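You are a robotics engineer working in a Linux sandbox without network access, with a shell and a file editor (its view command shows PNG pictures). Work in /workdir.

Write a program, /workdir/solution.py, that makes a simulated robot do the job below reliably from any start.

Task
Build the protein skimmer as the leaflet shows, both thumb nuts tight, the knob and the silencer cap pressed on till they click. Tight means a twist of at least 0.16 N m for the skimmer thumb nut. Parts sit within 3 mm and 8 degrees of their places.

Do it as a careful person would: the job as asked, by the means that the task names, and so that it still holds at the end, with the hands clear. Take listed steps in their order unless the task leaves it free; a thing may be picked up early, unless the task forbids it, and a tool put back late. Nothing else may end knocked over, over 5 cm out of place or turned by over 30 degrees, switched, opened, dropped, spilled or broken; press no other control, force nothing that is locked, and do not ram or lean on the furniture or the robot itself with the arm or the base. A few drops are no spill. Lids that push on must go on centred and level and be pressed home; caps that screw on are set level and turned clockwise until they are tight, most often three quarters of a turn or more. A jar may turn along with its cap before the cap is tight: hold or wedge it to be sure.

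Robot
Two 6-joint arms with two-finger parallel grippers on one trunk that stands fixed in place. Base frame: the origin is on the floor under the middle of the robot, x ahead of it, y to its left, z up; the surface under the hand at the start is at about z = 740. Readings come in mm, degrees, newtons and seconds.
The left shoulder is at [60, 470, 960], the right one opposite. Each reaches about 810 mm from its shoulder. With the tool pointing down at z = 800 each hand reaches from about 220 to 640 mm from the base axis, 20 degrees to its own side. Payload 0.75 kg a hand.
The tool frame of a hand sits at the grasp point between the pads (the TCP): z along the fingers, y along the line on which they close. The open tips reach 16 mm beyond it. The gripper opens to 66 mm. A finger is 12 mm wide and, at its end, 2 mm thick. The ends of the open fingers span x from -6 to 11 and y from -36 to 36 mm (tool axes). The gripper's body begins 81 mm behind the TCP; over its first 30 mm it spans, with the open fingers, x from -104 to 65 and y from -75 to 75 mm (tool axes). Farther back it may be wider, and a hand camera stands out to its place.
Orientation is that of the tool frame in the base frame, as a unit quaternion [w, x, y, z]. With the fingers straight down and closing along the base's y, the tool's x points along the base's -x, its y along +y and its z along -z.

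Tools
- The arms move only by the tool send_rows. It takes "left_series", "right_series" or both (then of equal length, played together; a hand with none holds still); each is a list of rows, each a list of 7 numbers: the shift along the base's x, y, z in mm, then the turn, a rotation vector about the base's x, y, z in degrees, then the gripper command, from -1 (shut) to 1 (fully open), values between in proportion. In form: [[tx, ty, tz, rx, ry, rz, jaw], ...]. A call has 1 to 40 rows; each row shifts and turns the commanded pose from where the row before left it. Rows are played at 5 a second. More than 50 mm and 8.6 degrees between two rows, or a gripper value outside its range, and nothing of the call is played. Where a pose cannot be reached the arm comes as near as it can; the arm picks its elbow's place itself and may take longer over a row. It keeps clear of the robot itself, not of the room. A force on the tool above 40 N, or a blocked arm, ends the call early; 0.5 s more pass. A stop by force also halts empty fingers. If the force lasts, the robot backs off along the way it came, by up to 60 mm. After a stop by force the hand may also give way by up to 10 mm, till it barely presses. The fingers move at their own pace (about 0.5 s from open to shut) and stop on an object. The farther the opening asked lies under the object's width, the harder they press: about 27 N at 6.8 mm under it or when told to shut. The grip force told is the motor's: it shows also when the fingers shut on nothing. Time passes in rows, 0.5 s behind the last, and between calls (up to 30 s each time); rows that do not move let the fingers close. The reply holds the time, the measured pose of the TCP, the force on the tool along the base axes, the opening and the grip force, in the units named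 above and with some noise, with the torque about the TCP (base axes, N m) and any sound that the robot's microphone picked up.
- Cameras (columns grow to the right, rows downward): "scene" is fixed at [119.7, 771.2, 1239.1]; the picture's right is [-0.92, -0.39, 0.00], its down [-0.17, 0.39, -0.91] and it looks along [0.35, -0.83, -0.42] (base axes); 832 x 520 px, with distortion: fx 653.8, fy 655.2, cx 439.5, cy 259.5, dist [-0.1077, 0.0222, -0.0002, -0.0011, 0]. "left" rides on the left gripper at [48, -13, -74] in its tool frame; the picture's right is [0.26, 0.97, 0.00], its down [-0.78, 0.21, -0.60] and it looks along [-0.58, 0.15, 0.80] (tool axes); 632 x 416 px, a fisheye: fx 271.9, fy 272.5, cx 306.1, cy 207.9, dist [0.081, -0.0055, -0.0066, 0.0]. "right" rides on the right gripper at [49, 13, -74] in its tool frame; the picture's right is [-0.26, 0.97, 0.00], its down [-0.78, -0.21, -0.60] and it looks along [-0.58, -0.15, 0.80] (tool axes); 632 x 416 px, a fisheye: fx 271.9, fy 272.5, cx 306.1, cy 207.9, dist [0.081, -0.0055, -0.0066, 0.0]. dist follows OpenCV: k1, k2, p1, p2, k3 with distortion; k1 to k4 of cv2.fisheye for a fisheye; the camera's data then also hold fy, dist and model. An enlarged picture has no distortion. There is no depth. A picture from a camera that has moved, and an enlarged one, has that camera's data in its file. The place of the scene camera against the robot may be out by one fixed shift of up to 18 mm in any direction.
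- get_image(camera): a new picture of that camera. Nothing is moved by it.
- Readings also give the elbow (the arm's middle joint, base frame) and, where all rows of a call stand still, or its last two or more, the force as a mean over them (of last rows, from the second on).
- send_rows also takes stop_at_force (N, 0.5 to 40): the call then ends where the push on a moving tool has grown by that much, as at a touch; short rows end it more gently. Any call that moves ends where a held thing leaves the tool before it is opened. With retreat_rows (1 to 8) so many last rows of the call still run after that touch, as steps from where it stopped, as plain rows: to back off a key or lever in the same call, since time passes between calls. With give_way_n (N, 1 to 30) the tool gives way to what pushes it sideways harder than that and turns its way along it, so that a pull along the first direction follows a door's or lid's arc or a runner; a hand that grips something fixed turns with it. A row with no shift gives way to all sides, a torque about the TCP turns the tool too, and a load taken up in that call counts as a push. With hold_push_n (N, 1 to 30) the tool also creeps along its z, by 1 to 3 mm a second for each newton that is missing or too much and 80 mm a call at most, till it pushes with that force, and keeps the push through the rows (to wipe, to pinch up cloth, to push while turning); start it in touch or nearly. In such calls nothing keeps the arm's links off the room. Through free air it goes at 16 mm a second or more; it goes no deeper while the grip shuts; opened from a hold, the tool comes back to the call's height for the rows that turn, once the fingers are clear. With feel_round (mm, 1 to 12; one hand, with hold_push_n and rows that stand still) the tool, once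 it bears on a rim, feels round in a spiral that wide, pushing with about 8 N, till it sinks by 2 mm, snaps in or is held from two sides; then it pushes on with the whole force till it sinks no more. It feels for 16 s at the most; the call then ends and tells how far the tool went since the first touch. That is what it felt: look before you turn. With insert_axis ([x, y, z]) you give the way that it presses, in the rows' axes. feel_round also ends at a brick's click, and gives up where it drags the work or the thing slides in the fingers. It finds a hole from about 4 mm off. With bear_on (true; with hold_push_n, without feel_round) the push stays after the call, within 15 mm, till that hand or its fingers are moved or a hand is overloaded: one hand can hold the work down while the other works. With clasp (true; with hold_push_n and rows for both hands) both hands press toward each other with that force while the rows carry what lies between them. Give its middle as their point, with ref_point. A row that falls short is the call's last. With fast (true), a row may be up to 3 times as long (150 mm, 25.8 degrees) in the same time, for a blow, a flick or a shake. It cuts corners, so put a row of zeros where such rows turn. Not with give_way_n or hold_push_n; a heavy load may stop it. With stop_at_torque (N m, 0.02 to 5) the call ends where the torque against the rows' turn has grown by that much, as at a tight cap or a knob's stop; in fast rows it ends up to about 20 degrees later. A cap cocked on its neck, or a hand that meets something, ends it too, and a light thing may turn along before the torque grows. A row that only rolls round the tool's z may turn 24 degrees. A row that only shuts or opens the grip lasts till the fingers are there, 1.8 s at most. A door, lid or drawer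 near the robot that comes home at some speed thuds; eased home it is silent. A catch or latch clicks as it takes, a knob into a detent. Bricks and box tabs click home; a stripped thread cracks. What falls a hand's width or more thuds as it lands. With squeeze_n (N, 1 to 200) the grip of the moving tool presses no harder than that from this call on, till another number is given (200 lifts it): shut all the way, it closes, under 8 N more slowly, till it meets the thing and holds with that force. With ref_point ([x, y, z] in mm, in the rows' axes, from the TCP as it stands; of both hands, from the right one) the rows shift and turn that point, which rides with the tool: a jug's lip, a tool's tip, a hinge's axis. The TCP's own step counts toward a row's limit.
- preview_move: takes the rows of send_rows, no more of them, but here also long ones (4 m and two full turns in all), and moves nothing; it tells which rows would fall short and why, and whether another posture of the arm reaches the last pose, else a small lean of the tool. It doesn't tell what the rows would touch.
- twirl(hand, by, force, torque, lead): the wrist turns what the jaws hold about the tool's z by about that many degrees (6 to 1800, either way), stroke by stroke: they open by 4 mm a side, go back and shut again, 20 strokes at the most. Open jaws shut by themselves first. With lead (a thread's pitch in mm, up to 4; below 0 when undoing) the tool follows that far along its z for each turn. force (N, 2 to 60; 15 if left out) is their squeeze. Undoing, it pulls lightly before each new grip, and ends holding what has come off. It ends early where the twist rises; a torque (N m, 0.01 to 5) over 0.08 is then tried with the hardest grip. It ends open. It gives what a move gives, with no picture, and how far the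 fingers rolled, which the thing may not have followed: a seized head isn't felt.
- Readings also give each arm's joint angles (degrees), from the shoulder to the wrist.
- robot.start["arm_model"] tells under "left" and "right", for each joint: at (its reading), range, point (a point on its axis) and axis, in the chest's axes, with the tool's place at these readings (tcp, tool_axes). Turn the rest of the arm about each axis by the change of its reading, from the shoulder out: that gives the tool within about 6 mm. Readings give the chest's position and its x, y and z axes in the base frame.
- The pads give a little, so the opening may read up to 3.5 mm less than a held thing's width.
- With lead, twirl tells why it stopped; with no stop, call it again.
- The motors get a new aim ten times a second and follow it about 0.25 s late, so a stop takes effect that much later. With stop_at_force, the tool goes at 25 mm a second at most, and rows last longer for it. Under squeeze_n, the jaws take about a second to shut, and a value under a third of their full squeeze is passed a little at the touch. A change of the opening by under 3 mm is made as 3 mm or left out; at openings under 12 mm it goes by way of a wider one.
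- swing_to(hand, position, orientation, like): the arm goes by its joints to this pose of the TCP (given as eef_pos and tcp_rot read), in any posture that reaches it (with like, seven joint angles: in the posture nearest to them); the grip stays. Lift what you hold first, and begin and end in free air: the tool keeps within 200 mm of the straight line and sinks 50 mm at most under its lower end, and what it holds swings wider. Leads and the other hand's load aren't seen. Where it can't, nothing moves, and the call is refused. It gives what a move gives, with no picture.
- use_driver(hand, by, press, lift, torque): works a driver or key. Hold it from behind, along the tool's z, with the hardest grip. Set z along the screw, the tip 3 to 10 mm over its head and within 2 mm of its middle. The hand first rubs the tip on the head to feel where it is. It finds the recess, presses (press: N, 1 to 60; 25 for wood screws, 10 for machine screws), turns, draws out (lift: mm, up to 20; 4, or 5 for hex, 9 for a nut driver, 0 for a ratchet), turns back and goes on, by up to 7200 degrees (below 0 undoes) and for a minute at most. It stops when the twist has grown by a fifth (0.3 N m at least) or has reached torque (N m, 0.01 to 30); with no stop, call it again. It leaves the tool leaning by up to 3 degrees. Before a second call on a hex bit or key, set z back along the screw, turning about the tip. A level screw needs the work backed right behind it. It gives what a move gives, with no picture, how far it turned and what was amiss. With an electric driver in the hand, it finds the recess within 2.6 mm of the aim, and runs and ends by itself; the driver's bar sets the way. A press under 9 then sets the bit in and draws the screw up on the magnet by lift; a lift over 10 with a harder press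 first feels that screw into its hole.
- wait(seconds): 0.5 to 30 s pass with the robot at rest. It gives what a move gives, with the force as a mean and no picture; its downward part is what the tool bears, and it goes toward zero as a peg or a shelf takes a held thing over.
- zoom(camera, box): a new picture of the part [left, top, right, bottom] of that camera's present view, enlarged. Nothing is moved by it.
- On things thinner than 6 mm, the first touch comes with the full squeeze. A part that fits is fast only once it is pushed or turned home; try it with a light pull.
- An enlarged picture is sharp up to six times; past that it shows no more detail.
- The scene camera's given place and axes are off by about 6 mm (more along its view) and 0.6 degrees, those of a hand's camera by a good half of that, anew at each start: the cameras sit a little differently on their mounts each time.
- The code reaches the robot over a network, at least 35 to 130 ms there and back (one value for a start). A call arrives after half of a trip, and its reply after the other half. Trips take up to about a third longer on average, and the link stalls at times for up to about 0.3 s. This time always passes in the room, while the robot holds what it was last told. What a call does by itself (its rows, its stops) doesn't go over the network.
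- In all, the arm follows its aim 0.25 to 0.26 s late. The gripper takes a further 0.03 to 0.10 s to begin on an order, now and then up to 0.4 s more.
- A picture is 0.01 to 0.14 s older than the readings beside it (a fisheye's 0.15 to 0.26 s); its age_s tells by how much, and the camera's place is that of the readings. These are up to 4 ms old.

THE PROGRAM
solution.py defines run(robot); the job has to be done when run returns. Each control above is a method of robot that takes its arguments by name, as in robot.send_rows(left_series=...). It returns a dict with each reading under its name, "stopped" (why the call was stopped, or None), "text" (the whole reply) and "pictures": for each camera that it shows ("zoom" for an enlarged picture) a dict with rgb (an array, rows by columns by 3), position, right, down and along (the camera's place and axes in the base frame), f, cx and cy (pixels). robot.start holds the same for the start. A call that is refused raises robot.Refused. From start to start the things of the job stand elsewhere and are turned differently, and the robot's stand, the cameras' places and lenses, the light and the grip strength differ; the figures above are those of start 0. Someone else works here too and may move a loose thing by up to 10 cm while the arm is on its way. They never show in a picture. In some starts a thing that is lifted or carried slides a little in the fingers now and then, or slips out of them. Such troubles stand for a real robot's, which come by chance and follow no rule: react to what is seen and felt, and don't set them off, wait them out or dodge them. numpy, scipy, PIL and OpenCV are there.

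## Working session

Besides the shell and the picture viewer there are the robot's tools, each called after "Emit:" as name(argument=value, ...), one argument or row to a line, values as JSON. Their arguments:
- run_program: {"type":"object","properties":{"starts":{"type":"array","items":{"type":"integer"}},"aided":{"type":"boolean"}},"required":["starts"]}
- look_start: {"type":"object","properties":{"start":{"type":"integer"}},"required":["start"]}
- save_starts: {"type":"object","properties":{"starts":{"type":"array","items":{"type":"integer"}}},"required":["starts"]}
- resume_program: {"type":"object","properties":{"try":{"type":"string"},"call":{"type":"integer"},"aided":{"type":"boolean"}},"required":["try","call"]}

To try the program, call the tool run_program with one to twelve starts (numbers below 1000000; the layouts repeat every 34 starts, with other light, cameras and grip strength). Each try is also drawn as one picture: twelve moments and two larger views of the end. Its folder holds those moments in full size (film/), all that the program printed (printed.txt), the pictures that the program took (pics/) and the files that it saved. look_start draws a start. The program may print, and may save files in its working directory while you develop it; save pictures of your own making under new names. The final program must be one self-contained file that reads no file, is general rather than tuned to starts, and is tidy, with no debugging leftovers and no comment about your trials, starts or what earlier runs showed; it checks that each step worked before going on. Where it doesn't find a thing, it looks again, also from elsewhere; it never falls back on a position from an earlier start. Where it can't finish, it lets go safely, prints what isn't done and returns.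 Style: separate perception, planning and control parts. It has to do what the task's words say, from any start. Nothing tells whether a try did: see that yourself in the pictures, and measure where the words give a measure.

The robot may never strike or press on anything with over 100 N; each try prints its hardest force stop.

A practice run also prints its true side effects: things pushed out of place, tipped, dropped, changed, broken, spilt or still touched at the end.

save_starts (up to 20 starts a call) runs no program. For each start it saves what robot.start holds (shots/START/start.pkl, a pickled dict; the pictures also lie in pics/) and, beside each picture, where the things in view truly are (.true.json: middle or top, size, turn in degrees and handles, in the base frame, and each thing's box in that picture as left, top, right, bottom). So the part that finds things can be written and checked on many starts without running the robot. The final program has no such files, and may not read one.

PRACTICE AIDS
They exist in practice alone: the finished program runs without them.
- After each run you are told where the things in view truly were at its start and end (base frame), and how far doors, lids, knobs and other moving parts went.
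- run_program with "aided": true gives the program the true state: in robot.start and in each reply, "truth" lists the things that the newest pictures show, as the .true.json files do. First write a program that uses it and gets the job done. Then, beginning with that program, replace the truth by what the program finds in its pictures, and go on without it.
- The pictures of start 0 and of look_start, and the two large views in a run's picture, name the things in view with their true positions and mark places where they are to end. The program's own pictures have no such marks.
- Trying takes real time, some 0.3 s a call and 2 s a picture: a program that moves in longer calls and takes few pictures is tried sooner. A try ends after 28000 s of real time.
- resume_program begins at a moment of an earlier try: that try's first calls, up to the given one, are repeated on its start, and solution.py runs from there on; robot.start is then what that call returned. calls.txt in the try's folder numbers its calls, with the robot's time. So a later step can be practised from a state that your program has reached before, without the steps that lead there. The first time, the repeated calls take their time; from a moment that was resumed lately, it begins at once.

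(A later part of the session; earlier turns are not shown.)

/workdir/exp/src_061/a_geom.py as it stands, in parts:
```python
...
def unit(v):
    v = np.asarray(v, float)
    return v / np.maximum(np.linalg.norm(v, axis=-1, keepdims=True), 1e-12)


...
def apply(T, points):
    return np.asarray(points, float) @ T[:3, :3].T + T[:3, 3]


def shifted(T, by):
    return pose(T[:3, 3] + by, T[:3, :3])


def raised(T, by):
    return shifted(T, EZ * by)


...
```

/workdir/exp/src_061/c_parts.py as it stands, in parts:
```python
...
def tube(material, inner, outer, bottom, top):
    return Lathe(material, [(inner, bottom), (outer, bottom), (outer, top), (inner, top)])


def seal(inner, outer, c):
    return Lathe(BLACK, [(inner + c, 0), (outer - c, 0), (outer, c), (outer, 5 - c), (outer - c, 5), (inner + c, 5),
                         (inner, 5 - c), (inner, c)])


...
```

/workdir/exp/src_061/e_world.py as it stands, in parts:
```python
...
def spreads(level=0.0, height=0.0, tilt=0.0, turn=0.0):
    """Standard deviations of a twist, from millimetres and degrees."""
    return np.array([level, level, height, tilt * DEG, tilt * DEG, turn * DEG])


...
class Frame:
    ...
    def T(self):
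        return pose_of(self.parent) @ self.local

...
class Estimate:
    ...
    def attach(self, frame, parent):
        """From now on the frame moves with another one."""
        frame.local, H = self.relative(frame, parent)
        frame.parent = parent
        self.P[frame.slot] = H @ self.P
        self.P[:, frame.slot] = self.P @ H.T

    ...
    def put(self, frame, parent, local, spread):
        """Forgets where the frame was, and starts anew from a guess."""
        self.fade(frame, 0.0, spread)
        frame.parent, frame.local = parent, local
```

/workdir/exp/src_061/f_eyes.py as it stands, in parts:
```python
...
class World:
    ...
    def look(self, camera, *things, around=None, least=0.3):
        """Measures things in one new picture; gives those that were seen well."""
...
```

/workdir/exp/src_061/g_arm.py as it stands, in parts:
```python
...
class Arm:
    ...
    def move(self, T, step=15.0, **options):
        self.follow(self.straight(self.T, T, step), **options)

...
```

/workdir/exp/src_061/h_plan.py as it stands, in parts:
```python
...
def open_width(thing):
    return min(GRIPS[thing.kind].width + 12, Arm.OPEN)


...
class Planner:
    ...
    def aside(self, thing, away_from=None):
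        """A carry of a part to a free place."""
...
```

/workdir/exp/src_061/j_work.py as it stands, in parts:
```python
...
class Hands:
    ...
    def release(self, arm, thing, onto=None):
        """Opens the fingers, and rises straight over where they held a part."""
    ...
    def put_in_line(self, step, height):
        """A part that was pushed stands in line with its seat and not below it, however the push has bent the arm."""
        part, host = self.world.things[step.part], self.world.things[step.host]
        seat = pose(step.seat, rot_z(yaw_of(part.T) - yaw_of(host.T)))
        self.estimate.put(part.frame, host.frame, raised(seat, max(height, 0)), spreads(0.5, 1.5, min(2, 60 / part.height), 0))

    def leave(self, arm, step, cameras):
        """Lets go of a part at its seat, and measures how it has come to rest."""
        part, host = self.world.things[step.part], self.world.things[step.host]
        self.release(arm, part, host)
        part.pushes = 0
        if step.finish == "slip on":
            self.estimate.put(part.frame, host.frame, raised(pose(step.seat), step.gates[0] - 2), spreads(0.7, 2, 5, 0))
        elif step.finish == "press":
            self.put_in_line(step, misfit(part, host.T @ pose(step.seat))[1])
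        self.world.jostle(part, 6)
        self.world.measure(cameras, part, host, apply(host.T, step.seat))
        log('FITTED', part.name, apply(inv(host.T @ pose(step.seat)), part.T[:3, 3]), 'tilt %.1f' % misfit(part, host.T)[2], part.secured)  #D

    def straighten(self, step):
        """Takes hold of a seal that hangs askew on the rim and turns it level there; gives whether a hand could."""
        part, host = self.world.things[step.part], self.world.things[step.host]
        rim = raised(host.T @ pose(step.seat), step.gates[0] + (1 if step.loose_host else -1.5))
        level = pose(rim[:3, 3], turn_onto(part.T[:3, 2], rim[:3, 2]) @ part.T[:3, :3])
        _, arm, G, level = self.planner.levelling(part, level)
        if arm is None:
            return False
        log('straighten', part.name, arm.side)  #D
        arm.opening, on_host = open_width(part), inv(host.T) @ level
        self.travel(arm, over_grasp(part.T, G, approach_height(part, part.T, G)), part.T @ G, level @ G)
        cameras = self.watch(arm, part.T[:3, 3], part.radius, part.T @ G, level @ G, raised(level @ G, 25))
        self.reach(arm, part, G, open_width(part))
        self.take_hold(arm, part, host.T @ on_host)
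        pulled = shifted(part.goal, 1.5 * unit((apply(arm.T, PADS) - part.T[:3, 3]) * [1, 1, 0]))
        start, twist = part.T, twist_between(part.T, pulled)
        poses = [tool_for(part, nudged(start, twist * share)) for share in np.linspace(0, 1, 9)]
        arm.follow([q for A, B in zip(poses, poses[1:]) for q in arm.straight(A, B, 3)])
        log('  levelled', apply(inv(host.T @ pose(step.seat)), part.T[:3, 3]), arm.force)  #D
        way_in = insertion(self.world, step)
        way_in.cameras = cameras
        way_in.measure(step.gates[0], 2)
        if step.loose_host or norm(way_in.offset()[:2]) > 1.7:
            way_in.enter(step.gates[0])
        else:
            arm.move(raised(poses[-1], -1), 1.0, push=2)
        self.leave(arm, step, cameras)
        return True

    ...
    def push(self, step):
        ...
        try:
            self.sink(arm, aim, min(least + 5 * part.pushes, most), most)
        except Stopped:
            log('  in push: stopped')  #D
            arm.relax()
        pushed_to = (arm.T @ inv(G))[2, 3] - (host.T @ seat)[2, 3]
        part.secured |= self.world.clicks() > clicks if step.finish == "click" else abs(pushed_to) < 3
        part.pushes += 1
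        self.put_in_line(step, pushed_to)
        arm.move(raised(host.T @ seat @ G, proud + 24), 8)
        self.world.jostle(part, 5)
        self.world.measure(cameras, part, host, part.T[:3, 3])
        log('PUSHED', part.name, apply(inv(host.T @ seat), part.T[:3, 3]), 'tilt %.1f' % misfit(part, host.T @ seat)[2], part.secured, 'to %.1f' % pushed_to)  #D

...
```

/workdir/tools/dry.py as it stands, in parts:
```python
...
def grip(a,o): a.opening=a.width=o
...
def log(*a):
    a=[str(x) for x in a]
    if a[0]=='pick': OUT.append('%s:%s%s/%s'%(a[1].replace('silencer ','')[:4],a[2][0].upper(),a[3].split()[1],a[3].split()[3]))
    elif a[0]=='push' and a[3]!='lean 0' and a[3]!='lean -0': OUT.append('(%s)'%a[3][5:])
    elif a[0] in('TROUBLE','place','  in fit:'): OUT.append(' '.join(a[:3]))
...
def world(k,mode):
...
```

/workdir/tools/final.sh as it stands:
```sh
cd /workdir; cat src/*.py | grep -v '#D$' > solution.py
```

View /workdir/runs/063_start188/probe.png

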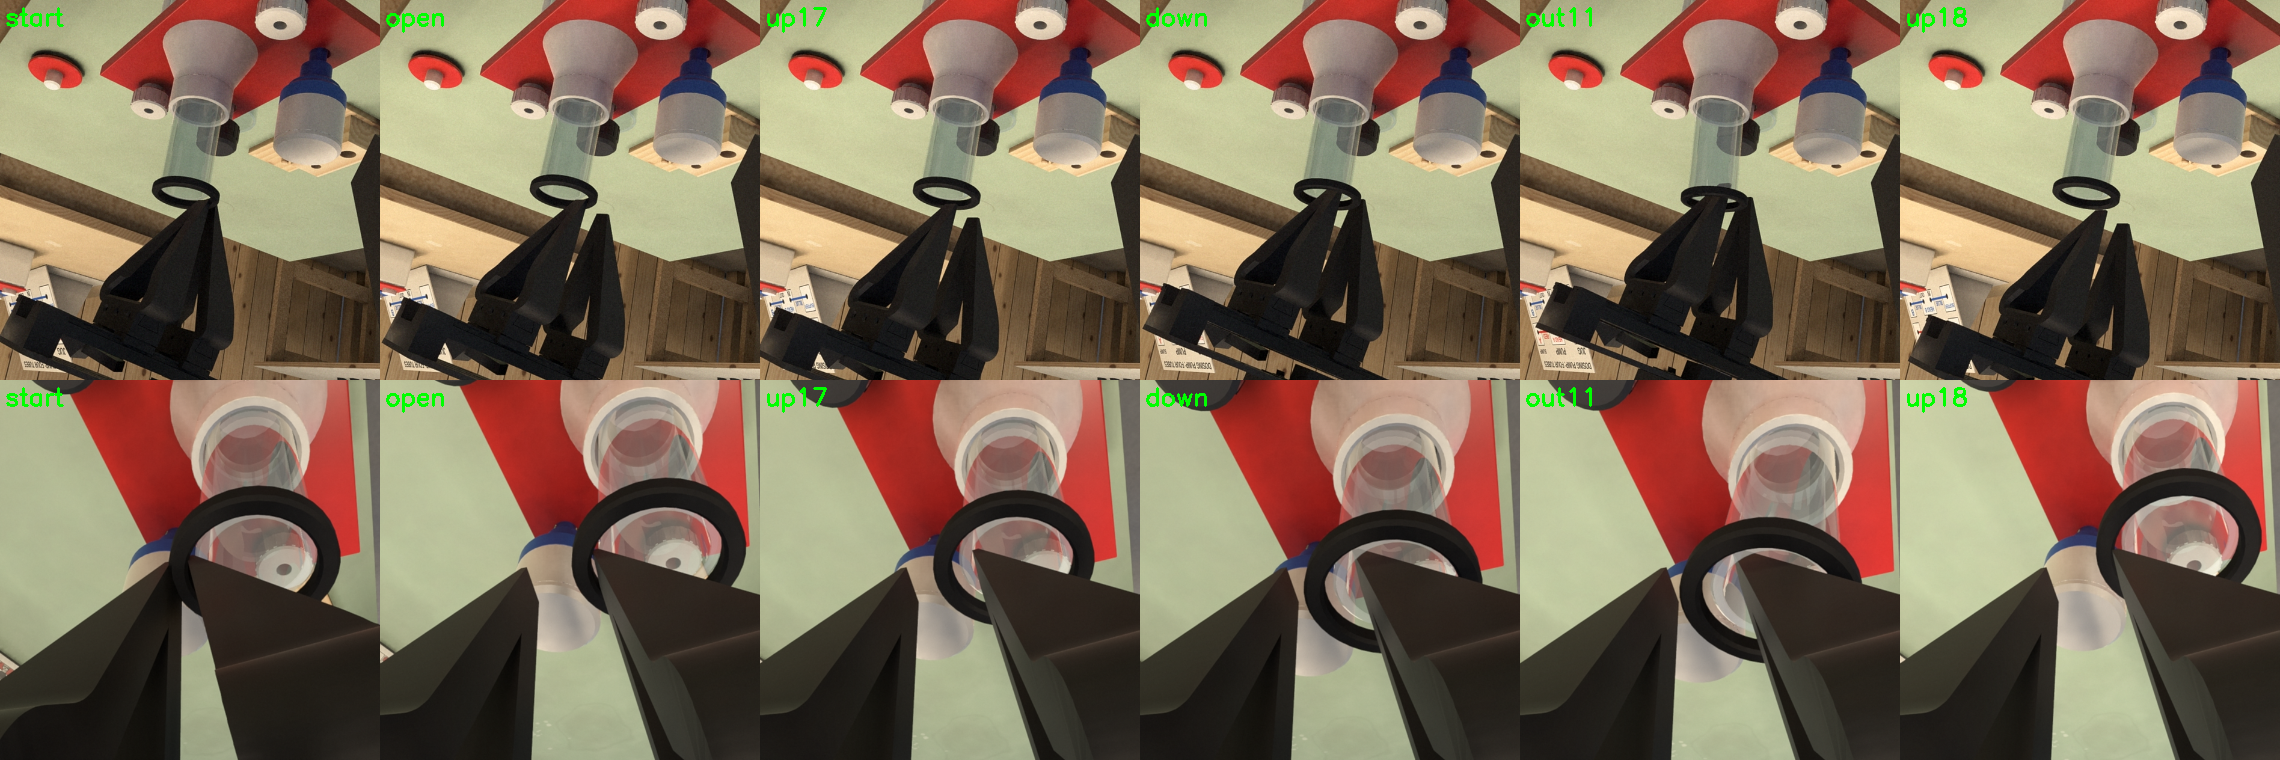

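```bash
cd /workdir && grep -n "def look" -A26 src/f_eyes.py | cut -d- -f2- ; grep -n "def jostle" -A10 src/*.py | cut -d- -f3-; python3 - <<'E'
import sys; sys.path.insert(0,'tools'); from ed import sub
sub('src/j_work.py','''        self.release(arm, part, host)
        part.pushes = 0
''','''        if step.loose_host:
            self.ease_out(arm, part, host, cameras)
        self.release(arm, part, host)
        part.pushes = 0
''','''    def straighten(self, step):
''','''    def ease_out(self, arm, seal, tube, cameras):
        """Draws the fingers slowly from a seal on a loose tube; if the two rise too, they go back and the hand pulls aside."""
        start, outward = arm.T, unit((apply(arm.T, PADS) - seal.T[:3, 3]) * [1, 1, 0])
        self.estimate.attach(seal.frame, tube.frame)
        on_rim = seal.frame.local
        arm.grip(open_width(seal))
        for pull in (0, 7, 9):
            if pull:
                arm.move(start, 2)
                arm.move(shifted(start, pull * outward), 2)
            arm.move(shifted(start, pull * outward + 8 * EZ), 1.5)
            self.estimate.put(seal.frame, tube.frame, raised(on_rim, 2), spreads(1, 4, 5, 0))
            for camera in cameras:
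                self.world.look(camera, seal)
            log('  eased', pull, seal.frame.local[:3, 3] - on_rim[:3, 3])  #D
            if seal.frame.local[2, 3] < on_rim[2, 3] + 4:
                return

    def straighten(self, step):
''','''        self.put_in_line(step, pushed_to)
''','''        self.put_in_line(step, pushed_to)
        if step.loose_host:
            arm.grip(2 * part.radius + 8)  # a fingertip that has slid off the seal would pinch the tube and lift it
''')
E
grep -n "def attach" -A14 src/e_world.py | cut -d- -f2-; grep -n "def put" -A12 src/e_world.py | cut -d- -f2-; grep -n "def approach_height" -A8 src/h_plan.py | cut -d- -f2-; sh tools/final.sh; awk 'length>130' solution.py | wc -l; cat tools/dry.py | head -50
```

```text
176:    def look(self, camera, *things, around=None, least=0.3):
        """Measures things in one new picture; gives those that were seen well."""
        if around is None:
            around = np.vstack([apply(thing.T, thing.corners) for thing in things])
        picture, seen = self.picture(camera, around), []
        for thing in things if picture is not None else ():
            fit = self.fit(camera, picture, thing.solids, thing.frame)
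            if fit.quality > least and fit.count > 30:
                self.accept(camera, fit, thing.frame)
                seen.append(thing)
        return seen

    def measure(self, cameras, part, host, point):
        """Measures a part against the skimmer, from the working hand and from aside."""
        base, marks = self.things["base"], self.marks(part, host)
        around = np.vstack([apply(part.T, part.corners), point + lattice((-32, 32), (-32, 32), (-22, 5))])
        seen = []
        for watcher in cameras[1:]:
            seen += self.look(watcher, base) if base in marks else []
            seen += self.look(watcher, *(thing for thing in marks if thing is not base), part, around=around)
        seen += self.look(cameras[0], *marks, part, around=around)
        if not set(marks) & set(seen):
            raise Trouble(f"the {host.name} is not seen where it should be")
        if part not in seen:
            raise Trouble(f"the {part.name} is not seen where it should be")

    def fit_fingers(self, arm):
src/f_eyes.py:117:    def jostle(self, thing, amount):
        """A thing may have shifted within its play, and so may all that it stands on."""
        for each in self.located():
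            if each is not thing and not thing.frame.hangs_on(each.frame):
                continue
            if each.frame.parent:
                play = spreads(0.1, 0.1, 0.1, 0 if each.round else 0.1)
                self.estimate.loosen(each.frame, play * (amount if each is thing else 0.5))
            else:
                self.estimate.loosen(each.frame, each.standing_spread(0.3 * amount) * [1, 1, 0, 0, 0, 1], pose(each.T[:3, 3]))

109:    def attach(self, frame, parent):
        """From now on the frame moves with another one."""
        frame.local, H = self.relative(frame, parent)
        frame.parent = parent
        self.P[frame.slot] = H @ self.P
        self.P[:, frame.slot] = self.P @ H.T

    def loosen(self, frame, spread, about=None):
        """The frame may have moved: the spread is in the axes and about the origin of a pose, or the frame's own."""
        about = frame.T if about is None else about
        motion = both_parts(about[:3, :3]) * spread
        motion[:3] += np.cross(motion[3:].T, frame.T[:3, 3] - about[:3, 3]).T
        motion = frame.motion().T @ motion
        self.P[frame.slot, frame.slot] += motion @ motion.T

131:    def put(self, frame, parent, local, spread):
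        """Forgets where the frame was, and starts anew from a guess."""
        self.fade(frame, 0.0, spread)
        frame.parent, frame.local = parent, local
94:def approach_height(thing, T, G):
    """How far the tool must rise from a grasp till the fingertips are well above the part."""
    return (cloud(thing.kind) @ way_up(T)).max() - apply(G, PADS) @ way_up(T) + 24


def leans_between(start, goal):
    """The leans to try against a part's axis; a fallen part is taken so that the hand leans alike before and after."""
    if not toppled(start):
        return LEANS
0
"""dry run of the whole Job with ideal arms and eyes: dry.py [m|sN] K..  (m = mirrored, sN = shuffled with seed N)"""
from lib import *
import lib, io, contextlib
G=vars(lib)
def surveyed(k):
    for d in sorted(glob.glob('/workdir/runs/*_start*'))[::-1]:
        if int(d.split('start')[1])%34==k and os.path.exists(d+'/dbg.txt'):
            for l in open(d+'/dbg.txt'):
                if 'CHECKPOINT surveyed' in l and os.path.exists(d+'/ck_%s.pkl'%l.split()[0]): return d.split('/')[-1],int(l.split()[0])
class Fake:
    start=None; n=0
    class Refused(Exception): pass
def follow(a,path,push=0.0,**k):
    for q in path:
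        if np.any(np.abs(q)>JOINT_ENDS+1e-6): OUT.append('!END')
    a.push=push
    if len(path): a.joints.read=path[-1]-a.joints.offsets; a.joints.correct()
    if push>=25: a.clicks+=1
    a.torque=np.array([0,0,0.3*(push==3)])
    if 'stop_at_torque' in k: raise Stopped('torque')
def grip(a,o): a.opening=a.width=o
def close_on(h,a,t): a.opening=0; a.width=GRIPS[t.kind].width
def sink(h,a,T,least,most,near=0.7): a.move(T,10,push=least); a.push=0
Hands.sink=sink; Arm.follow=follow; Arm.grip=grip; Hands.close_on=close_on; Arm.anchor=lambda a:None
World.look=lambda w,c,*t,**k:list(t)
def recover(J,*a):
    if sum(o.startswith('TROUBLE') for o in OUT)>2: raise RuntimeError('recover')
Job.recover=recover
OUT=[]
def log(*a):
    a=[str(x) for x in a]
    if a[0]=='pick': OUT.append('%s:%s%s/%s'%(a[1].replace('silencer ','')[:4],a[2][0].upper(),a[3].split()[1],a[3].split()[3]))
    elif a[0]=='push' and a[3]!='lean 0' and a[3]!='lean -0': OUT.append('(%s)'%a[3][5:])
    elif a[0] in('TROUBLE','place','  in fit:'): OUT.append(' '.join(a[:3]))
G['log']=log; G['checkpoint']=lambda *a:None
screw0=Hands.screw
def screw(h,step): h.world.things[step.part].frame.local=pose(step.seat); screw0(h,step)
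Hands.screw=screw
watch0=Hands.watch
def watch(h,*a):
    c=watch0(h,*a)
    if len(c)<2: OUT.append('!V')
    return c
Hands.watch=watch
def world(k,mode):
    r=Fake(); w=restore(r,*surveyed(k)); S=w.things; rng=np.random.default_rng([k,int(mode[1:] or 0)])
    for a in w.arms: a.joints.correct()
    free=[t for t in S.values() if t.frame.parent is None]
    if mode[0]=='m' or mode[0]=='s' and rng.uniform()<.5:
        for t in free: t.frame.local=pose(t.T[:3,3]*[1,-1,1],rot_z(-yaw_of(t.T)+math.pi*(t.kind in('base','cone plate'))))
```

```bash
cd /workdir && timeout 200 python3 tools/dry.py 16 | cut -c1-600; sh tools/final.sh; python3 -c "import solution; print('ok')"; grep -n "log(\|#D" solution.py | head -3; cp solution.py exp/final_064.py; rm -rf exp/src_064; cp -r src exp/src_064; grep -n "def ease_out" -A17 solution.py
```

```text
16 p ok 20s place [335.   0.] -90 body:L0/0.0 knob:R0/0.0 body:L0/0.0 seco:R14/0.3 seco:R0/0.1 knob:R0/0.1 (7)
ok
536:    return np.log(colours + 1.0) @ np.array([[-0.5, 0.4], [1.0, 0.0], [-0.5, -0.4]])
583:    r, g, b = np.moveaxis(np.log(colours + 0.03), -1, 0)
1174:        like, (r, g, b) = likeness(image), np.moveaxis(np.log(image + 0.03), -1, 0)
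2251:    def ease_out(self, arm, seal, tube, cameras):
2252-        """Draws the fingers slowly from a seal on a loose tube; if the two rise too, they go back and the hand pulls aside."""
2253-        start, outward = arm.T, unit((apply(arm.T, PADS) - seal.T[:3, 3]) * [1, 1, 0])
2254-        self.estimate.attach(seal.frame, tube.frame)
2255-        on_rim = seal.frame.local
2256-        arm.grip(open_width(seal))
2257-        for pull in (0, 7, 9):
2258-            if pull:
2259-                arm.move(start, 2)
2260-                arm.move(shifted(start, pull * outward), 2)
2261-            arm.move(shifted(start, pull * outward + 8 * EZ), 1.5)
2262-            self.estimate.put(seal.frame, tube.frame, raised(on_rim, 2), spreads(1, 4, 5, 0))
2263-            for camera in cameras:
2264-                self.world.look(camera, seal)
2265-            if seal.frame.local[2, 3] < on_rim[2, 3] + 4:
2266-                return
2267-
2268-    def straighten(self, step):
```

Emit:
run_program(
  starts=[190,191,192,193,194,195,196,198,199,200],
)

```text
start 190: the program ran to its end; ended at 1713 s after 1217 calls; force stops 0; side effects: none; picture: runs/064_start190/film.png
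truly, at the start (base frame, mm): skimmer base middle [434.0, 5.0, 812.0], turned -95.0 degrees; large seal middle [330.0, 327.0, 759.0], turned -80.0 degrees; skimmer pump middle [423.0, 448.0, 768.0], turned 6.0 degrees; bubble plate middle [444.0, 221.0, 746.0], turned -81.0 degrees; body tube middle [531.0, 295.0, 795.0], turned 102.0 degrees; cone plate middle [575.0, 104.0, 765.0], turned 97.0 degrees; outlet pipe middle [606.0, -176.0, 823.0], turned -99.0 degrees; air pipe middle [598.0, -225.0, 820.0], turned -99.0 degrees; air silencer middle [466.0, -322.0, 758.0], turned 85.0 degrees; silencer foam middle [480.0, -207.0, 756.0], turned -96.0 degrees; neck tube middle [345.0, -243.0, 772.0], turned 25.0 degrees; small seal middle [344.0, 248.0, 759.0], turned -80.0 degrees; collection cup middle [420.0, -225.0, 770.0], turned -7.0 degrees; cup lid middle [313.0, -122.0, 753.0], turned 96.0 degrees; skimmer thumb nut middle [601.0, -77.0, 748.0], turned 86.0 degrees; skimmer thumb nut middle [328.0, 56.0, 748.0], turned -82.0 degrees
truly, at the end (base frame, mm): skimmer base middle [336.0, 40.0, 812.0], turned -90.0 degrees; large seal middle [325.0, 40.0, 754.0], turned -52.0 degrees; skimmer pump middle [326.0, 40.0, 780.0], turned -108.0 degrees; bubble plate middle [327.0, 40.0, 798.0], turned -131.0 degrees; body tube middle [326.0, 39.0, 812.0], turned 63.0 degrees; cone plate middle [339.0, 40.0, 892.0], turned -90.0 degrees; outlet pipe middle [372.0, -6.0, 827.0], turned -66.0 degrees; air pipe middle [372.0, 86.0, 825.0], turned -59.0 degrees; air silencer middle [372.0, 85.0, 903.0], turned -180.0 degrees; silencer foam middle [372.0, 85.0, 917.0], turned -177.0 degrees; neck tube middle [326.0, 40.0, 935.0], turned 105.0 degrees; small seal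 middle [327.0, 40.0, 920.0], turned -105.0 degrees; collection cup middle [326.0, 39.0, 952.0], turned 63.0 degrees; cup lid middle [326.0, 39.0, 989.0], turned 46.0 degrees; skimmer thumb nut middle [326.0, -26.0, 884.0], turned -26.0 degrees; skimmer thumb nut middle [326.0, 106.0, 884.0], turned -8.0 degrees
the silencer cap is not where it was; looking again
The skimmer is built.

start 191: the program ran to its end; ended at 1674 s after 1252 calls; force stops 0; side effects: none; picture: runs/064_start191/film.png
truly, at the start (base frame, mm): skimmer base middle [462.0, -97.0, 812.0], turned -89.0 degrees; large seal middle [314.0, 193.0, 759.0], turned -96.0 degrees; skimmer pump middle [411.0, 125.0, 768.0], turned -85.0 degrees; bubble plate middle [352.0, 317.0, 746.0], turned -17.0 degrees; body tube middle [457.0, 304.0, 795.0], turned -160.0 degrees; cone plate middle [532.0, 134.0, 765.0], turned -114.0 degrees; outlet pipe middle [590.0, -291.0, 823.0], turned -82.0 degrees; air pipe middle [596.0, -340.0, 820.0], turned -82.0 degrees; air silencer middle [346.0, -94.0, 758.0], turned -132.0 degrees; silencer foam middle [393.0, -466.0, 756.0], turned -19.0 degrees; neck tube middle [322.0, -388.0, 772.0], turned -26.0 degrees; small seal middle [306.0, 113.0, 759.0], turned -96.0 degrees; collection cup middle [305.0, -292.0, 770.0], turned -164.0 degrees; cup lid middle [423.0, -345.0, 753.0], turned 61.0 degrees; skimmer thumb nut middle [345.0, -26.0, 748.0], turned 70.0 degrees; skimmer thumb nut middle [368.0, -193.0, 748.0], turned -169.0 degrees
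truly, at the end (base frame, mm): skimmer base middle [314.0, -40.0, 812.0], turned -92.0 degrees; large seal middle [304.0, -39.0, 754.0], turned -112.0 degrees; skimmer pump middle [304.0, -38.0, 780.0], turned -112.0 degrees; bubble plate middle [304.0, -39.0, 798.0], turned 71.0 degrees; body tube middle [304.0, -40.0, 812.0], turned 159.0 degrees; cone plate middle [317.0, -40.0, 892.0], turned -92.0 degrees; outlet pipe middle [349.0, -87.0, 827.0], turned -57.0 degrees; air pipe middle [352.0, 5.0, 824.0], turned -48.0 degrees; air silencer middle [352.0, 5.0, 903.0], turned -131.0 degrees; silencer foam middle [353.0, 5.0, 917.0], turned 129.0 degrees; neck tube middle [304.0, -40.0, 935.0], turned 40.0 degrees; small seal middle [304.0, -40.0, 920.0], turned -103.0 degrees; collection cup middle [304.0, -40.0, 952.0], turned 169.0 degrees; cup lid middle [304.0, -40.0, 989.0], turned 135.0 degrees; skimmer thumb nut middle [306.0, 27.0, 884.0], turned 128.0 degrees; skimmer thumb nut middle [302.0, -105.0, 884.0], turned -154.0 degrees
The skimmer is built.

start 192: the program ran to its end; ended at 1699 s after 1210 calls; force stops 0; side effects: none; picture: runs/064_start192/film.png
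truly, at the start (base frame, mm): skimmer base middle [491.0, -26.0, 812.0], turned 84.0 degrees; large seal middle [334.0, 227.0, 759.0], turned -99.0 degrees; skimmer pump middle [363.0, -44.0, 768.0], turned 113.0 degrees; bubble plate middle [451.0, 222.0, 746.0], turned -71.0 degrees; body tube middle [471.0, 336.0, 795.0], turned 173.0 degrees; cone plate middle [570.0, 194.0, 765.0], turned -77.0 degrees; outlet pipe middle [586.0, -207.0, 823.0], turned -65.0 degrees; air pipe middle [607.0, -252.0, 820.0], turned -65.0 degrees; air silencer middle [619.0, -105.0, 758.0], turned -113.0 degrees; silencer foam middle [308.0, -311.0, 756.0], turned -73.0 degrees; neck tube middle [473.0, -423.0, 772.0], turned 78.0 degrees; small seal middle [322.0, 148.0, 759.0], turned -99.0 degrees; collection cup middle [481.0, -280.0, 770.0], turned -36.0 degrees; cup lid middle [370.0, -242.0, 753.0], turned -72.0 degrees; skimmer thumb nut middle [355.0, 75.0, 748.0], turned -42.0 degrees; skimmer thumb nut middle [304.0, -20.0, 748.0], turned -22.0 degrees
truly, at the end (base frame, mm): skimmer base middle [320.0, -1.0, 812.0], turned 90.0 degrees; large seal middle [330.0, -1.0, 754.0], turned -100.0 degrees; skimmer pump middle [330.0, -1.0, 780.0], turned 127.0 degrees; bubble plate middle [330.0, 0.0, 798.0], turned -85.0 degrees; body tube middle [330.0, -1.0, 812.0], turned 78.0 degrees; cone plate middle [317.0, -1.0, 892.0], turned 89.0 degrees; outlet pipe middle [284.0, 45.0, 827.0], turned -30.0 degrees; air pipe middle [284.0, -47.0, 825.0], turned 21.0 degrees; air silencer middle [285.0, -47.0, 903.0], turned -87.0 degrees; silencer foam middle [285.0, -47.0, 917.0], turned -42.0 degrees; neck tube middle [330.0, -2.0, 935.0], turned 134.0 degrees; small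 seal middle [329.0, -1.0, 920.0], turned -70.0 degrees; collection cup middle [330.0, -2.0, 952.0], turned -7.0 degrees; cup lid middle [330.0, -2.0, 989.0], turned -8.0 degrees; skimmer thumb nut middle [331.0, 64.0, 884.0], turned 82.0 degrees; skimmer thumb nut middle [330.0, -68.0, 884.0], turned -91.0 degrees
The skimmer is built.

start 193: the program ran to its end; ended at 1636 s after 1186 calls; force stops 0; side effects: none; picture: runs/064_start193/film.png
truly, at the start (base frame, mm): skimmer base middle [512.0, 63.0, 812.0], turned -89.0 degrees; large seal middle [343.0, 185.0, 759.0], turned -99.0 degrees; skimmer pump middle [414.0, 323.0, 768.0], turned -126.0 degrees; bubble plate middle [627.0, 96.0, 746.0], turned -155.0 degrees; body tube middle [455.0, 418.0, 795.0], turned -158.0 degrees; cone plate middle [593.0, 335.0, 765.0], turned -88.0 degrees; outlet pipe middle [615.0, -174.0, 823.0], turned -69.0 degrees; air pipe middle [634.0, -221.0, 820.0], turned -69.0 degrees; air silencer middle [448.0, -149.0, 758.0], turned 94.0 degrees; silencer foam middle [458.0, 188.0, 756.0], turned 106.0 degrees; neck tube middle [348.0, -322.0, 772.0], turned 7.0 degrees; small seal middle [330.0, 106.0, 759.0], turned -99.0 degrees; collection cup middle [436.0, -233.0, 770.0], turned -22.0 degrees; cup lid middle [314.0, -185.0, 753.0], turned 124.0 degrees; skimmer thumb nut middle [384.0, -83.0, 748.0], turned 95.0 degrees; skimmer thumb nut middle [459.0, -94.0, 748.0], turned -126.0 degrees
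truly, at the end (base frame, mm): skimmer base middle [328.0, -41.0, 812.0], turned -92.0 degrees; large seal middle [317.0, -40.0, 754.0], turned -101.0 degrees; skimmer pump middle [318.0, -40.0, 780.0], turned 148.0 degrees; bubble plate middle [318.0, -40.0, 798.0], turned -145.0 degrees; body tube middle [317.0, -41.0, 812.0], turned 151.0 degrees; cone plate middle [332.0, -41.0, 892.0], turned -92.0 degrees; outlet pipe middle [362.0, -88.0, 827.0], turned -70.0 degrees; air pipe middle [366.0, 4.0, 825.0], turned -48.0 degrees; air silencer middle [367.0, 5.0, 903.0], turned 61.0 degrees; silencer foam middle [367.0, 4.0, 917.0], turned 108.0 degrees; neck tube middle [319.0, -41.0, 935.0], turned 1.0 degrees; small seal middle [318.0, -41.0, 920.0], turned -41.0 degrees; collection cup middle [319.0, -41.0, 952.0], turned 7.0 degrees; cup lid middle [319.0, -42.0, 989.0], turned 163.0 degrees; skimmer thumb nut middle [320.0, 25.0, 884.0], turned 178.0 degrees; skimmer thumb nut middle [316.0, -107.0, 884.0], turned -117.0 degrees
The skimmer is built.

start 194: the program ran to its end; ended at 1704 s after 1231 calls; force stops 0; side effects: none; picture: runs/064_start194/film.png
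truly, at the start (base frame, mm): skimmer base middle [463.0, -44.0, 812.0], turned -92.0 degrees; large seal middle [373.0, 222.0, 759.0], turned -83.0 degrees; skimmer pump middle [585.0, -41.0, 768.0], turned -95.0 degrees; bubble plate middle [607.0, 122.0, 746.0], turned -85.0 degrees; body tube middle [389.0, 388.0, 795.0], turned -92.0 degrees; cone plate middle [545.0, 256.0, 765.0], turned 139.0 degrees; outlet pipe middle [674.0, -107.0, 823.0], turned -88.0 degrees; air pipe middle [676.0, -157.0, 820.0], turned -88.0 degrees; air silencer middle [464.0, -410.0, 758.0], turned 67.0 degrees; silencer foam middle [381.0, -193.0, 756.0], turned -54.0 degrees; neck tube middle [605.0, -155.0, 772.0], turned -106.0 degrees; small seal middle [382.0, 143.0, 759.0], turned -83.0 degrees; collection cup middle [549.0, -397.0, 770.0], turned -63.0 degrees; cup lid middle [523.0, -283.0, 753.0], turned -106.0 degrees; skimmer thumb nut middle [364.0, -101.0, 748.0], turned -127.0 degrees; skimmer thumb nut middle [371.0, -257.0, 748.0], turned 2.0 degrees
truly, at the end (base frame, mm): skimmer base middle [376.0, -2.0, 812.0], turned -90.0 degrees; large seal middle [365.0, -2.0, 754.0], turned -45.0 degrees; skimmer pump middle [366.0, -2.0, 780.0], turned -142.0 degrees; bubble plate middle [367.0, -2.0, 798.0], turned -99.0 degrees; body tube middle [366.0, -2.0, 812.0], turned -132.0 degrees; cone plate middle [379.0, -2.0, 892.0], turned -90.0 degrees; outlet pipe middle [413.0, -48.0, 827.0], turned 15.0 degrees; air pipe middle [412.0, 43.0, 825.0], turned -68.0 degrees; air silencer middle [411.0, 42.0, 903.0], turned 50.0 degrees; silencer foam middle [411.0, 42.0, 917.0], turned -99.0 degrees; neck tube middle [366.0, -2.0, 935.0], turned -81.0 degrees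; small seal middle [366.0, -2.0, 920.0], turned -61.0 degrees; collection cup middle [366.0, -2.0, 952.0], turned -21.0 degrees; cup lid middle [366.0, -2.0, 989.0], turned -75.0 degrees; skimmer thumb nut middle [366.0, 64.0, 884.0], turned -131.0 degrees; skimmer thumb nut middle [367.0, -68.0, 884.0], turned -46.0 degrees
The skimmer is built.

start 195: the program ran to its end; ended at 1712 s after 1239 calls; force stops 0; side effects: none; picture: runs/064_start195/film.png
truly, at the start (base frame, mm): skimmer base middle [465.0, 28.0, 812.0], turned 5.0 degrees; large seal middle [324.0, 280.0, 759.0], turned -100.0 degrees; skimmer pump middle [424.0, 162.0, 768.0], turned 6.0 degrees; bubble plate middle [497.0, 399.0, 746.0], turned -23.0 degrees; body tube middle [443.0, 251.0, 795.0], turned 40.0 degrees; cone plate middle [575.0, 251.0, 765.0], turned -90.0 degrees; outlet pipe middle [585.0, -150.0, 823.0], turned -83.0 degrees; air pipe middle [591.0, -200.0, 820.0], turned -83.0 degrees; air silencer middle [385.0, -336.0, 758.0], turned 102.0 degrees; silencer foam middle [644.0, 110.0, 756.0], turned 101.0 degrees; neck tube middle [681.0, -236.0, 772.0], turned 149.0 degrees; small seal middle [309.0, 201.0, 759.0], turned -100.0 degrees; collection cup middle [409.0, -171.0, 770.0], turned -25.0 degrees; cup lid middle [416.0, -425.0, 753.0], turned -135.0 degrees; skimmer thumb nut middle [592.0, 52.0, 748.0], turned -149.0 degrees; skimmer thumb nut middle [636.0, -47.0, 748.0], turned -89.0 degrees
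truly, at the end (base frame, mm): skimmer base middle [321.0, 2.0, 812.0], turned 91.0 degrees; large seal middle [331.0, 2.0, 754.0], turned -101.0 degrees; skimmer pump middle [331.0, 1.0, 780.0], turned 7.0 degrees; bubble plate middle [331.0, 1.0, 798.0], turned -73.0 degrees; body tube middle [331.0, 2.0, 812.0], turned 60.0 degrees; cone plate middle [318.0, 1.0, 892.0], turned 90.0 degrees; outlet pipe middle [285.0, 47.0, 827.0], turned -53.0 degrees; air pipe middle [285.0, -45.0, 825.0], turned -21.0 degrees; air silencer middle [284.0, -46.0, 903.0], turned 144.0 degrees; silencer foam middle [284.0, -47.0, 917.0], turned 77.0 degrees; neck tube middle [331.0, 2.0, 935.0], turned -172.0 degrees; small seal middle [331.0, 2.0, 920.0], turned -32.0 degrees; collection cup middle [331.0, 2.0, 952.0], turned -18.0 degrees; cup lid middle [331.0, 2.0, 989.0], turned -153.0 degrees; skimmer thumb nut middle [330.0, 68.0, 884.0], turned 128.0 degrees; skimmer thumb nut middle [332.0, -64.0, 884.0], turned 129.0 degrees
The skimmer is built.

start 196: the program ran to its end; ended at 1721 s after 1277 calls; force stops 1, the hardest at 40 N; side effects: none; picture: runs/064_start196/film.png
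truly, at the start (base frame, mm): skimmer base middle [557.0, -25.0, 812.0], turned 81.0 degrees; large seal middle [361.0, 221.0, 759.0], turned -91.0 degrees; skimmer pump middle [467.0, 128.0, 768.0], turned -22.0 degrees; bubble plate middle [451.0, 242.0, 746.0], turned -27.0 degrees; body tube middle [479.0, 421.0, 795.0], turned -108.0 degrees; cone plate middle [616.0, 204.0, 765.0], turned -103.0 degrees; outlet pipe middle [660.0, -169.0, 823.0], turned -89.0 degrees; air pipe middle [661.0, -219.0, 820.0], turned -89.0 degrees; air silencer middle [417.0, -374.0, 758.0], turned 172.0 degrees; silencer foam middle [364.0, -176.0, 756.0], turned 179.0 degrees; neck tube middle [429.0, -428.0, 772.0], turned 107.0 degrees; small seal middle [360.0, 141.0, 759.0], turned -91.0 degrees; collection cup middle [509.0, -324.0, 770.0], turned -81.0 degrees; cup lid middle [450.0, -200.0, 753.0], turned -43.0 degrees; skimmer thumb nut middle [571.0, -228.0, 748.0], turned 162.0 degrees; skimmer thumb nut middle [374.0, -121.0, 748.0], turned 7.0 degrees
truly, at the end (base frame, mm): skimmer base middle [362.0, 6.0, 812.0], turned 91.0 degrees; large seal middle [372.0, 6.0, 754.0], turned -35.0 degrees; skimmer pump middle [371.0, 5.0, 780.0], turned -51.0 degrees; bubble plate middle [372.0, 6.0, 798.0], turned -66.0 degrees; body tube middle [372.0, 6.0, 812.0], turned -154.0 degrees; cone plate middle [358.0, 5.0, 892.0], turned 91.0 degrees; outlet pipe middle [325.0, 51.0, 827.0], turned -62.0 degrees; air pipe middle [326.0, -42.0, 825.0], turned -66.0 degrees; air silencer middle [325.0, -43.0, 903.0], turned 165.0 degrees; silencer foam middle [325.0, -44.0, 917.0], turned -166.0 degrees; neck tube middle [371.0, 6.0, 935.0], turned 107.0 degrees; small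 seal middle [371.0, 6.0, 920.0], turned -46.0 degrees; collection cup middle [371.0, 5.0, 952.0], turned -5.0 degrees; cup lid middle [371.0, 5.0, 989.0], turned 8.0 degrees; skimmer thumb nut middle [373.0, -60.0, 884.0], turned -168.0 degrees; skimmer thumb nut middle [370.0, 72.0, 884.0], turned 147.0 degrees
The skimmer is built.

start 198: the program ran to its end; ended at 1661 s after 1182 calls; force stops 0; side effects: none; picture: runs/064_start198/film.png
truly, at the start (base frame, mm): skimmer base middle [460.0, 20.0, 812.0], turned -90.0 degrees; large seal middle [316.0, 265.0, 759.0], turned -85.0 degrees; skimmer pump middle [639.0, 19.0, 768.0], turned -178.0 degrees; bubble plate middle [359.0, 379.0, 746.0], turned 114.0 degrees; body tube middle [534.0, 396.0, 795.0], turned 98.0 degrees; cone plate middle [468.0, 240.0, 765.0], turned 112.0 degrees; outlet pipe middle [587.0, -170.0, 823.0], turned -100.0 degrees; air pipe middle [579.0, -219.0, 820.0], turned -100.0 degrees; air silencer middle [569.0, 45.0, 758.0], turned -153.0 degrees; silencer foam middle [373.0, -117.0, 756.0], turned 145.0 degrees; neck tube middle [323.0, -270.0, 772.0], turned 124.0 degrees; small seal middle [323.0, 185.0, 759.0], turned -85.0 degrees; collection cup middle [402.0, -351.0, 770.0], turned -89.0 degrees; cup lid middle [299.0, -159.0, 753.0], turned -91.0 degrees; skimmer thumb nut middle [343.0, 89.0, 748.0], turned 157.0 degrees; skimmer thumb nut middle [493.0, -201.0, 748.0], turned 24.0 degrees
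truly, at the end (base frame, mm): skimmer base middle [327.0, 20.0, 812.0], turned -93.0 degrees; large seal middle [317.0, 22.0, 754.0], turned -50.0 degrees; skimmer pump middle [318.0, 20.0, 780.0], turned -133.0 degrees; bubble plate middle [317.0, 20.0, 798.0], turned 73.0 degrees; body tube middle [318.0, 20.0, 812.0], turned 46.0 degrees; cone plate middle [330.0, 20.0, 892.0], turned -93.0 degrees; outlet pipe middle [361.0, -27.0, 827.0], turned -76.0 degrees; air pipe middle [365.0, 64.0, 824.0], turned -55.0 degrees; air silencer middle [364.0, 64.0, 903.0], turned -165.0 degrees; silencer foam middle [365.0, 63.0, 917.0], turned 61.0 degrees; neck tube middle [318.0, 21.0, 935.0], turned -158.0 degrees; small seal middle [318.0, 21.0, 920.0], turned -64.0 degrees; collection cup middle [318.0, 21.0, 952.0], turned 8.0 degrees; cup lid middle [318.0, 21.0, 989.0], turned -23.0 degrees; skimmer thumb nut middle [320.0, 87.0, 884.0], turned 155.0 degrees; skimmer thumb nut middle [314.0, -45.0, 884.0], turned -99.0 degrees
The skimmer is built.

start 199: the program ran to its end; ended at 1610 s after 1128 calls; force stops 0; side effects: none; picture: runs/064_start199/film.png
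truly, at the start (base frame, mm): skimmer base middle [440.0, 41.0, 812.0], turned -102.0 degrees; large seal middle [323.0, 320.0, 759.0], turned -87.0 degrees; skimmer pump middle [582.0, -31.0, 768.0], turned 95.0 degrees; bubble plate middle [594.0, 160.0, 746.0], turned 73.0 degrees; body tube middle [569.0, 473.0, 795.0], turned 77.0 degrees; cone plate middle [579.0, 341.0, 765.0], turned 20.0 degrees; outlet pipe middle [580.0, -147.0, 823.0], turned -90.0 degrees; air pipe middle [580.0, -197.0, 820.0], turned -90.0 degrees; air silencer middle [495.0, -208.0, 758.0], turned 49.0 degrees; silencer foam middle [320.0, 42.0, 756.0], turned 104.0 degrees; neck tube middle [344.0, -125.0, 772.0], turned 154.0 degrees; small seal middle [328.0, 240.0, 759.0], turned -87.0 degrees; collection cup middle [332.0, -378.0, 770.0], turned -65.0 degrees; cup lid middle [374.0, -239.0, 753.0], turned -94.0 degrees; skimmer thumb nut middle [412.0, -137.0, 748.0], turned -138.0 degrees; skimmer thumb nut middle [493.0, 231.0, 748.0], turned -111.0 degrees
truly, at the end (base frame, mm): skimmer base middle [325.0, 20.0, 812.0], turned -89.0 degrees; large seal middle [315.0, 20.0, 754.0], turned -47.0 degrees; skimmer pump middle [314.0, 20.0, 780.0], turned 70.0 degrees; bubble plate middle [315.0, 20.0, 798.0], turned 43.0 degrees; body tube middle [314.0, 19.0, 812.0], turned 20.0 degrees; cone plate middle [328.0, 21.0, 892.0], turned -89.0 degrees; outlet pipe middle [361.0, -26.0, 827.0], turned -58.0 degrees; air pipe middle [361.0, 66.0, 824.0], turned -56.0 degrees; air silencer middle [361.0, 66.0, 903.0], turned 113.0 degrees; silencer foam middle [362.0, 65.0, 917.0], turned 116.0 degrees; neck tube middle [316.0, 20.0, 935.0], turned 144.0 degrees; small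 seal middle [315.0, 21.0, 920.0], turned -147.0 degrees; collection cup middle [316.0, 20.0, 952.0], turned 49.0 degrees; cup lid middle [315.0, 20.0, 989.0], turned -10.0 degrees; skimmer thumb nut middle [315.0, -46.0, 884.0], turned -139.0 degrees; skimmer thumb nut middle [314.0, 86.0, 884.0], turned -104.0 degrees
The skimmer is built.

start 200: the program ran to its end; ended at 194 s after 149 calls; force stops 0; side effects: none; picture: runs/064_start200/film.png
truly, at the start (base frame, mm): skimmer base middle [457.0, 2.0, 812.0], turned -76.0 degrees; large seal middle [326.0, 280.0, 759.0], turned -82.0 degrees; skimmer pump middle [358.0, 411.0, 768.0], turned -30.0 degrees; bubble plate middle [593.0, 12.0, 746.0], turned 50.0 degrees; body tube middle [552.0, 449.0, 795.0], turned -86.0 degrees; cone plate middle [583.0, 273.0, 765.0], turned -88.0 degrees; outlet pipe middle [577.0, -164.0, 823.0], turned -88.0 degrees; air pipe middle [579.0, -214.0, 820.0], turned -88.0 degrees; air silencer middle [551.0, -284.0, 766.0], turned 26.0 degrees; silencer foam middle [440.0, 218.0, 756.0], turned -178.0 degrees; neck tube middle [393.0, -194.0, 772.0], turned -77.0 degrees; small seal middle [337.0, 201.0, 759.0], turned -82.0 degrees; collection cup middle [305.0, -219.0, 770.0], turned 0.0 degrees; cup lid middle [410.0, -386.0, 753.0], turned 101.0 degrees; skimmer thumb nut middle [432.0, 305.0, 748.0], turned 178.0 degrees; skimmer thumb nut middle [342.0, 53.0, 748.0], turned -70.0 degrees
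truly, at the end (base frame, mm): skimmer base middle [457.0, 2.0, 812.0], turned -76.0 degrees; large seal middle [326.0, 280.0, 759.0], turned -82.0 degrees; skimmer pump middle [358.0, 411.0, 768.0], turned -30.0 degrees; bubble plate middle [593.0, 12.0, 746.0], turned 50.0 degrees; body tube middle [552.0, 449.0, 795.0], turned -86.0 degrees; cone plate middle [583.0, 273.0, 765.0], turned -88.0 degrees; outlet pipe middle [577.0, -164.0, 823.0], turned -88.0 degrees; air pipe middle [579.0, -214.0, 820.0], turned -88.0 degrees; air silencer middle [551.0, -284.0, 766.0], turned 26.0 degrees; silencer foam middle [440.0, 218.0, 756.0], turned -178.0 degrees; neck tube middle [393.0, -194.0, 772.0], turned -77.0 degrees; small seal middle [337.0, 201.0, 759.0], turned -82.0 degrees; collection cup middle [305.0, -219.0, 770.0], turned 0.0 degrees; cup lid middle [410.0, -386.0, 753.0], turned 101.0 degrees; skimmer thumb nut middle [432.0, 305.0, 748.0], turned 178.0 degrees; skimmer thumb nut middle [342.0, 53.0, 748.0], turned -70.0 degrees
Giving up: not found: body tube
Not done: large seal, pump, bubble plate, body tube, cone plate, first nut, second nut, air pipe, outlet pipe, silencer, knob, foam, silencer cap, neck tube, small seal, collection cup, cup lid
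```

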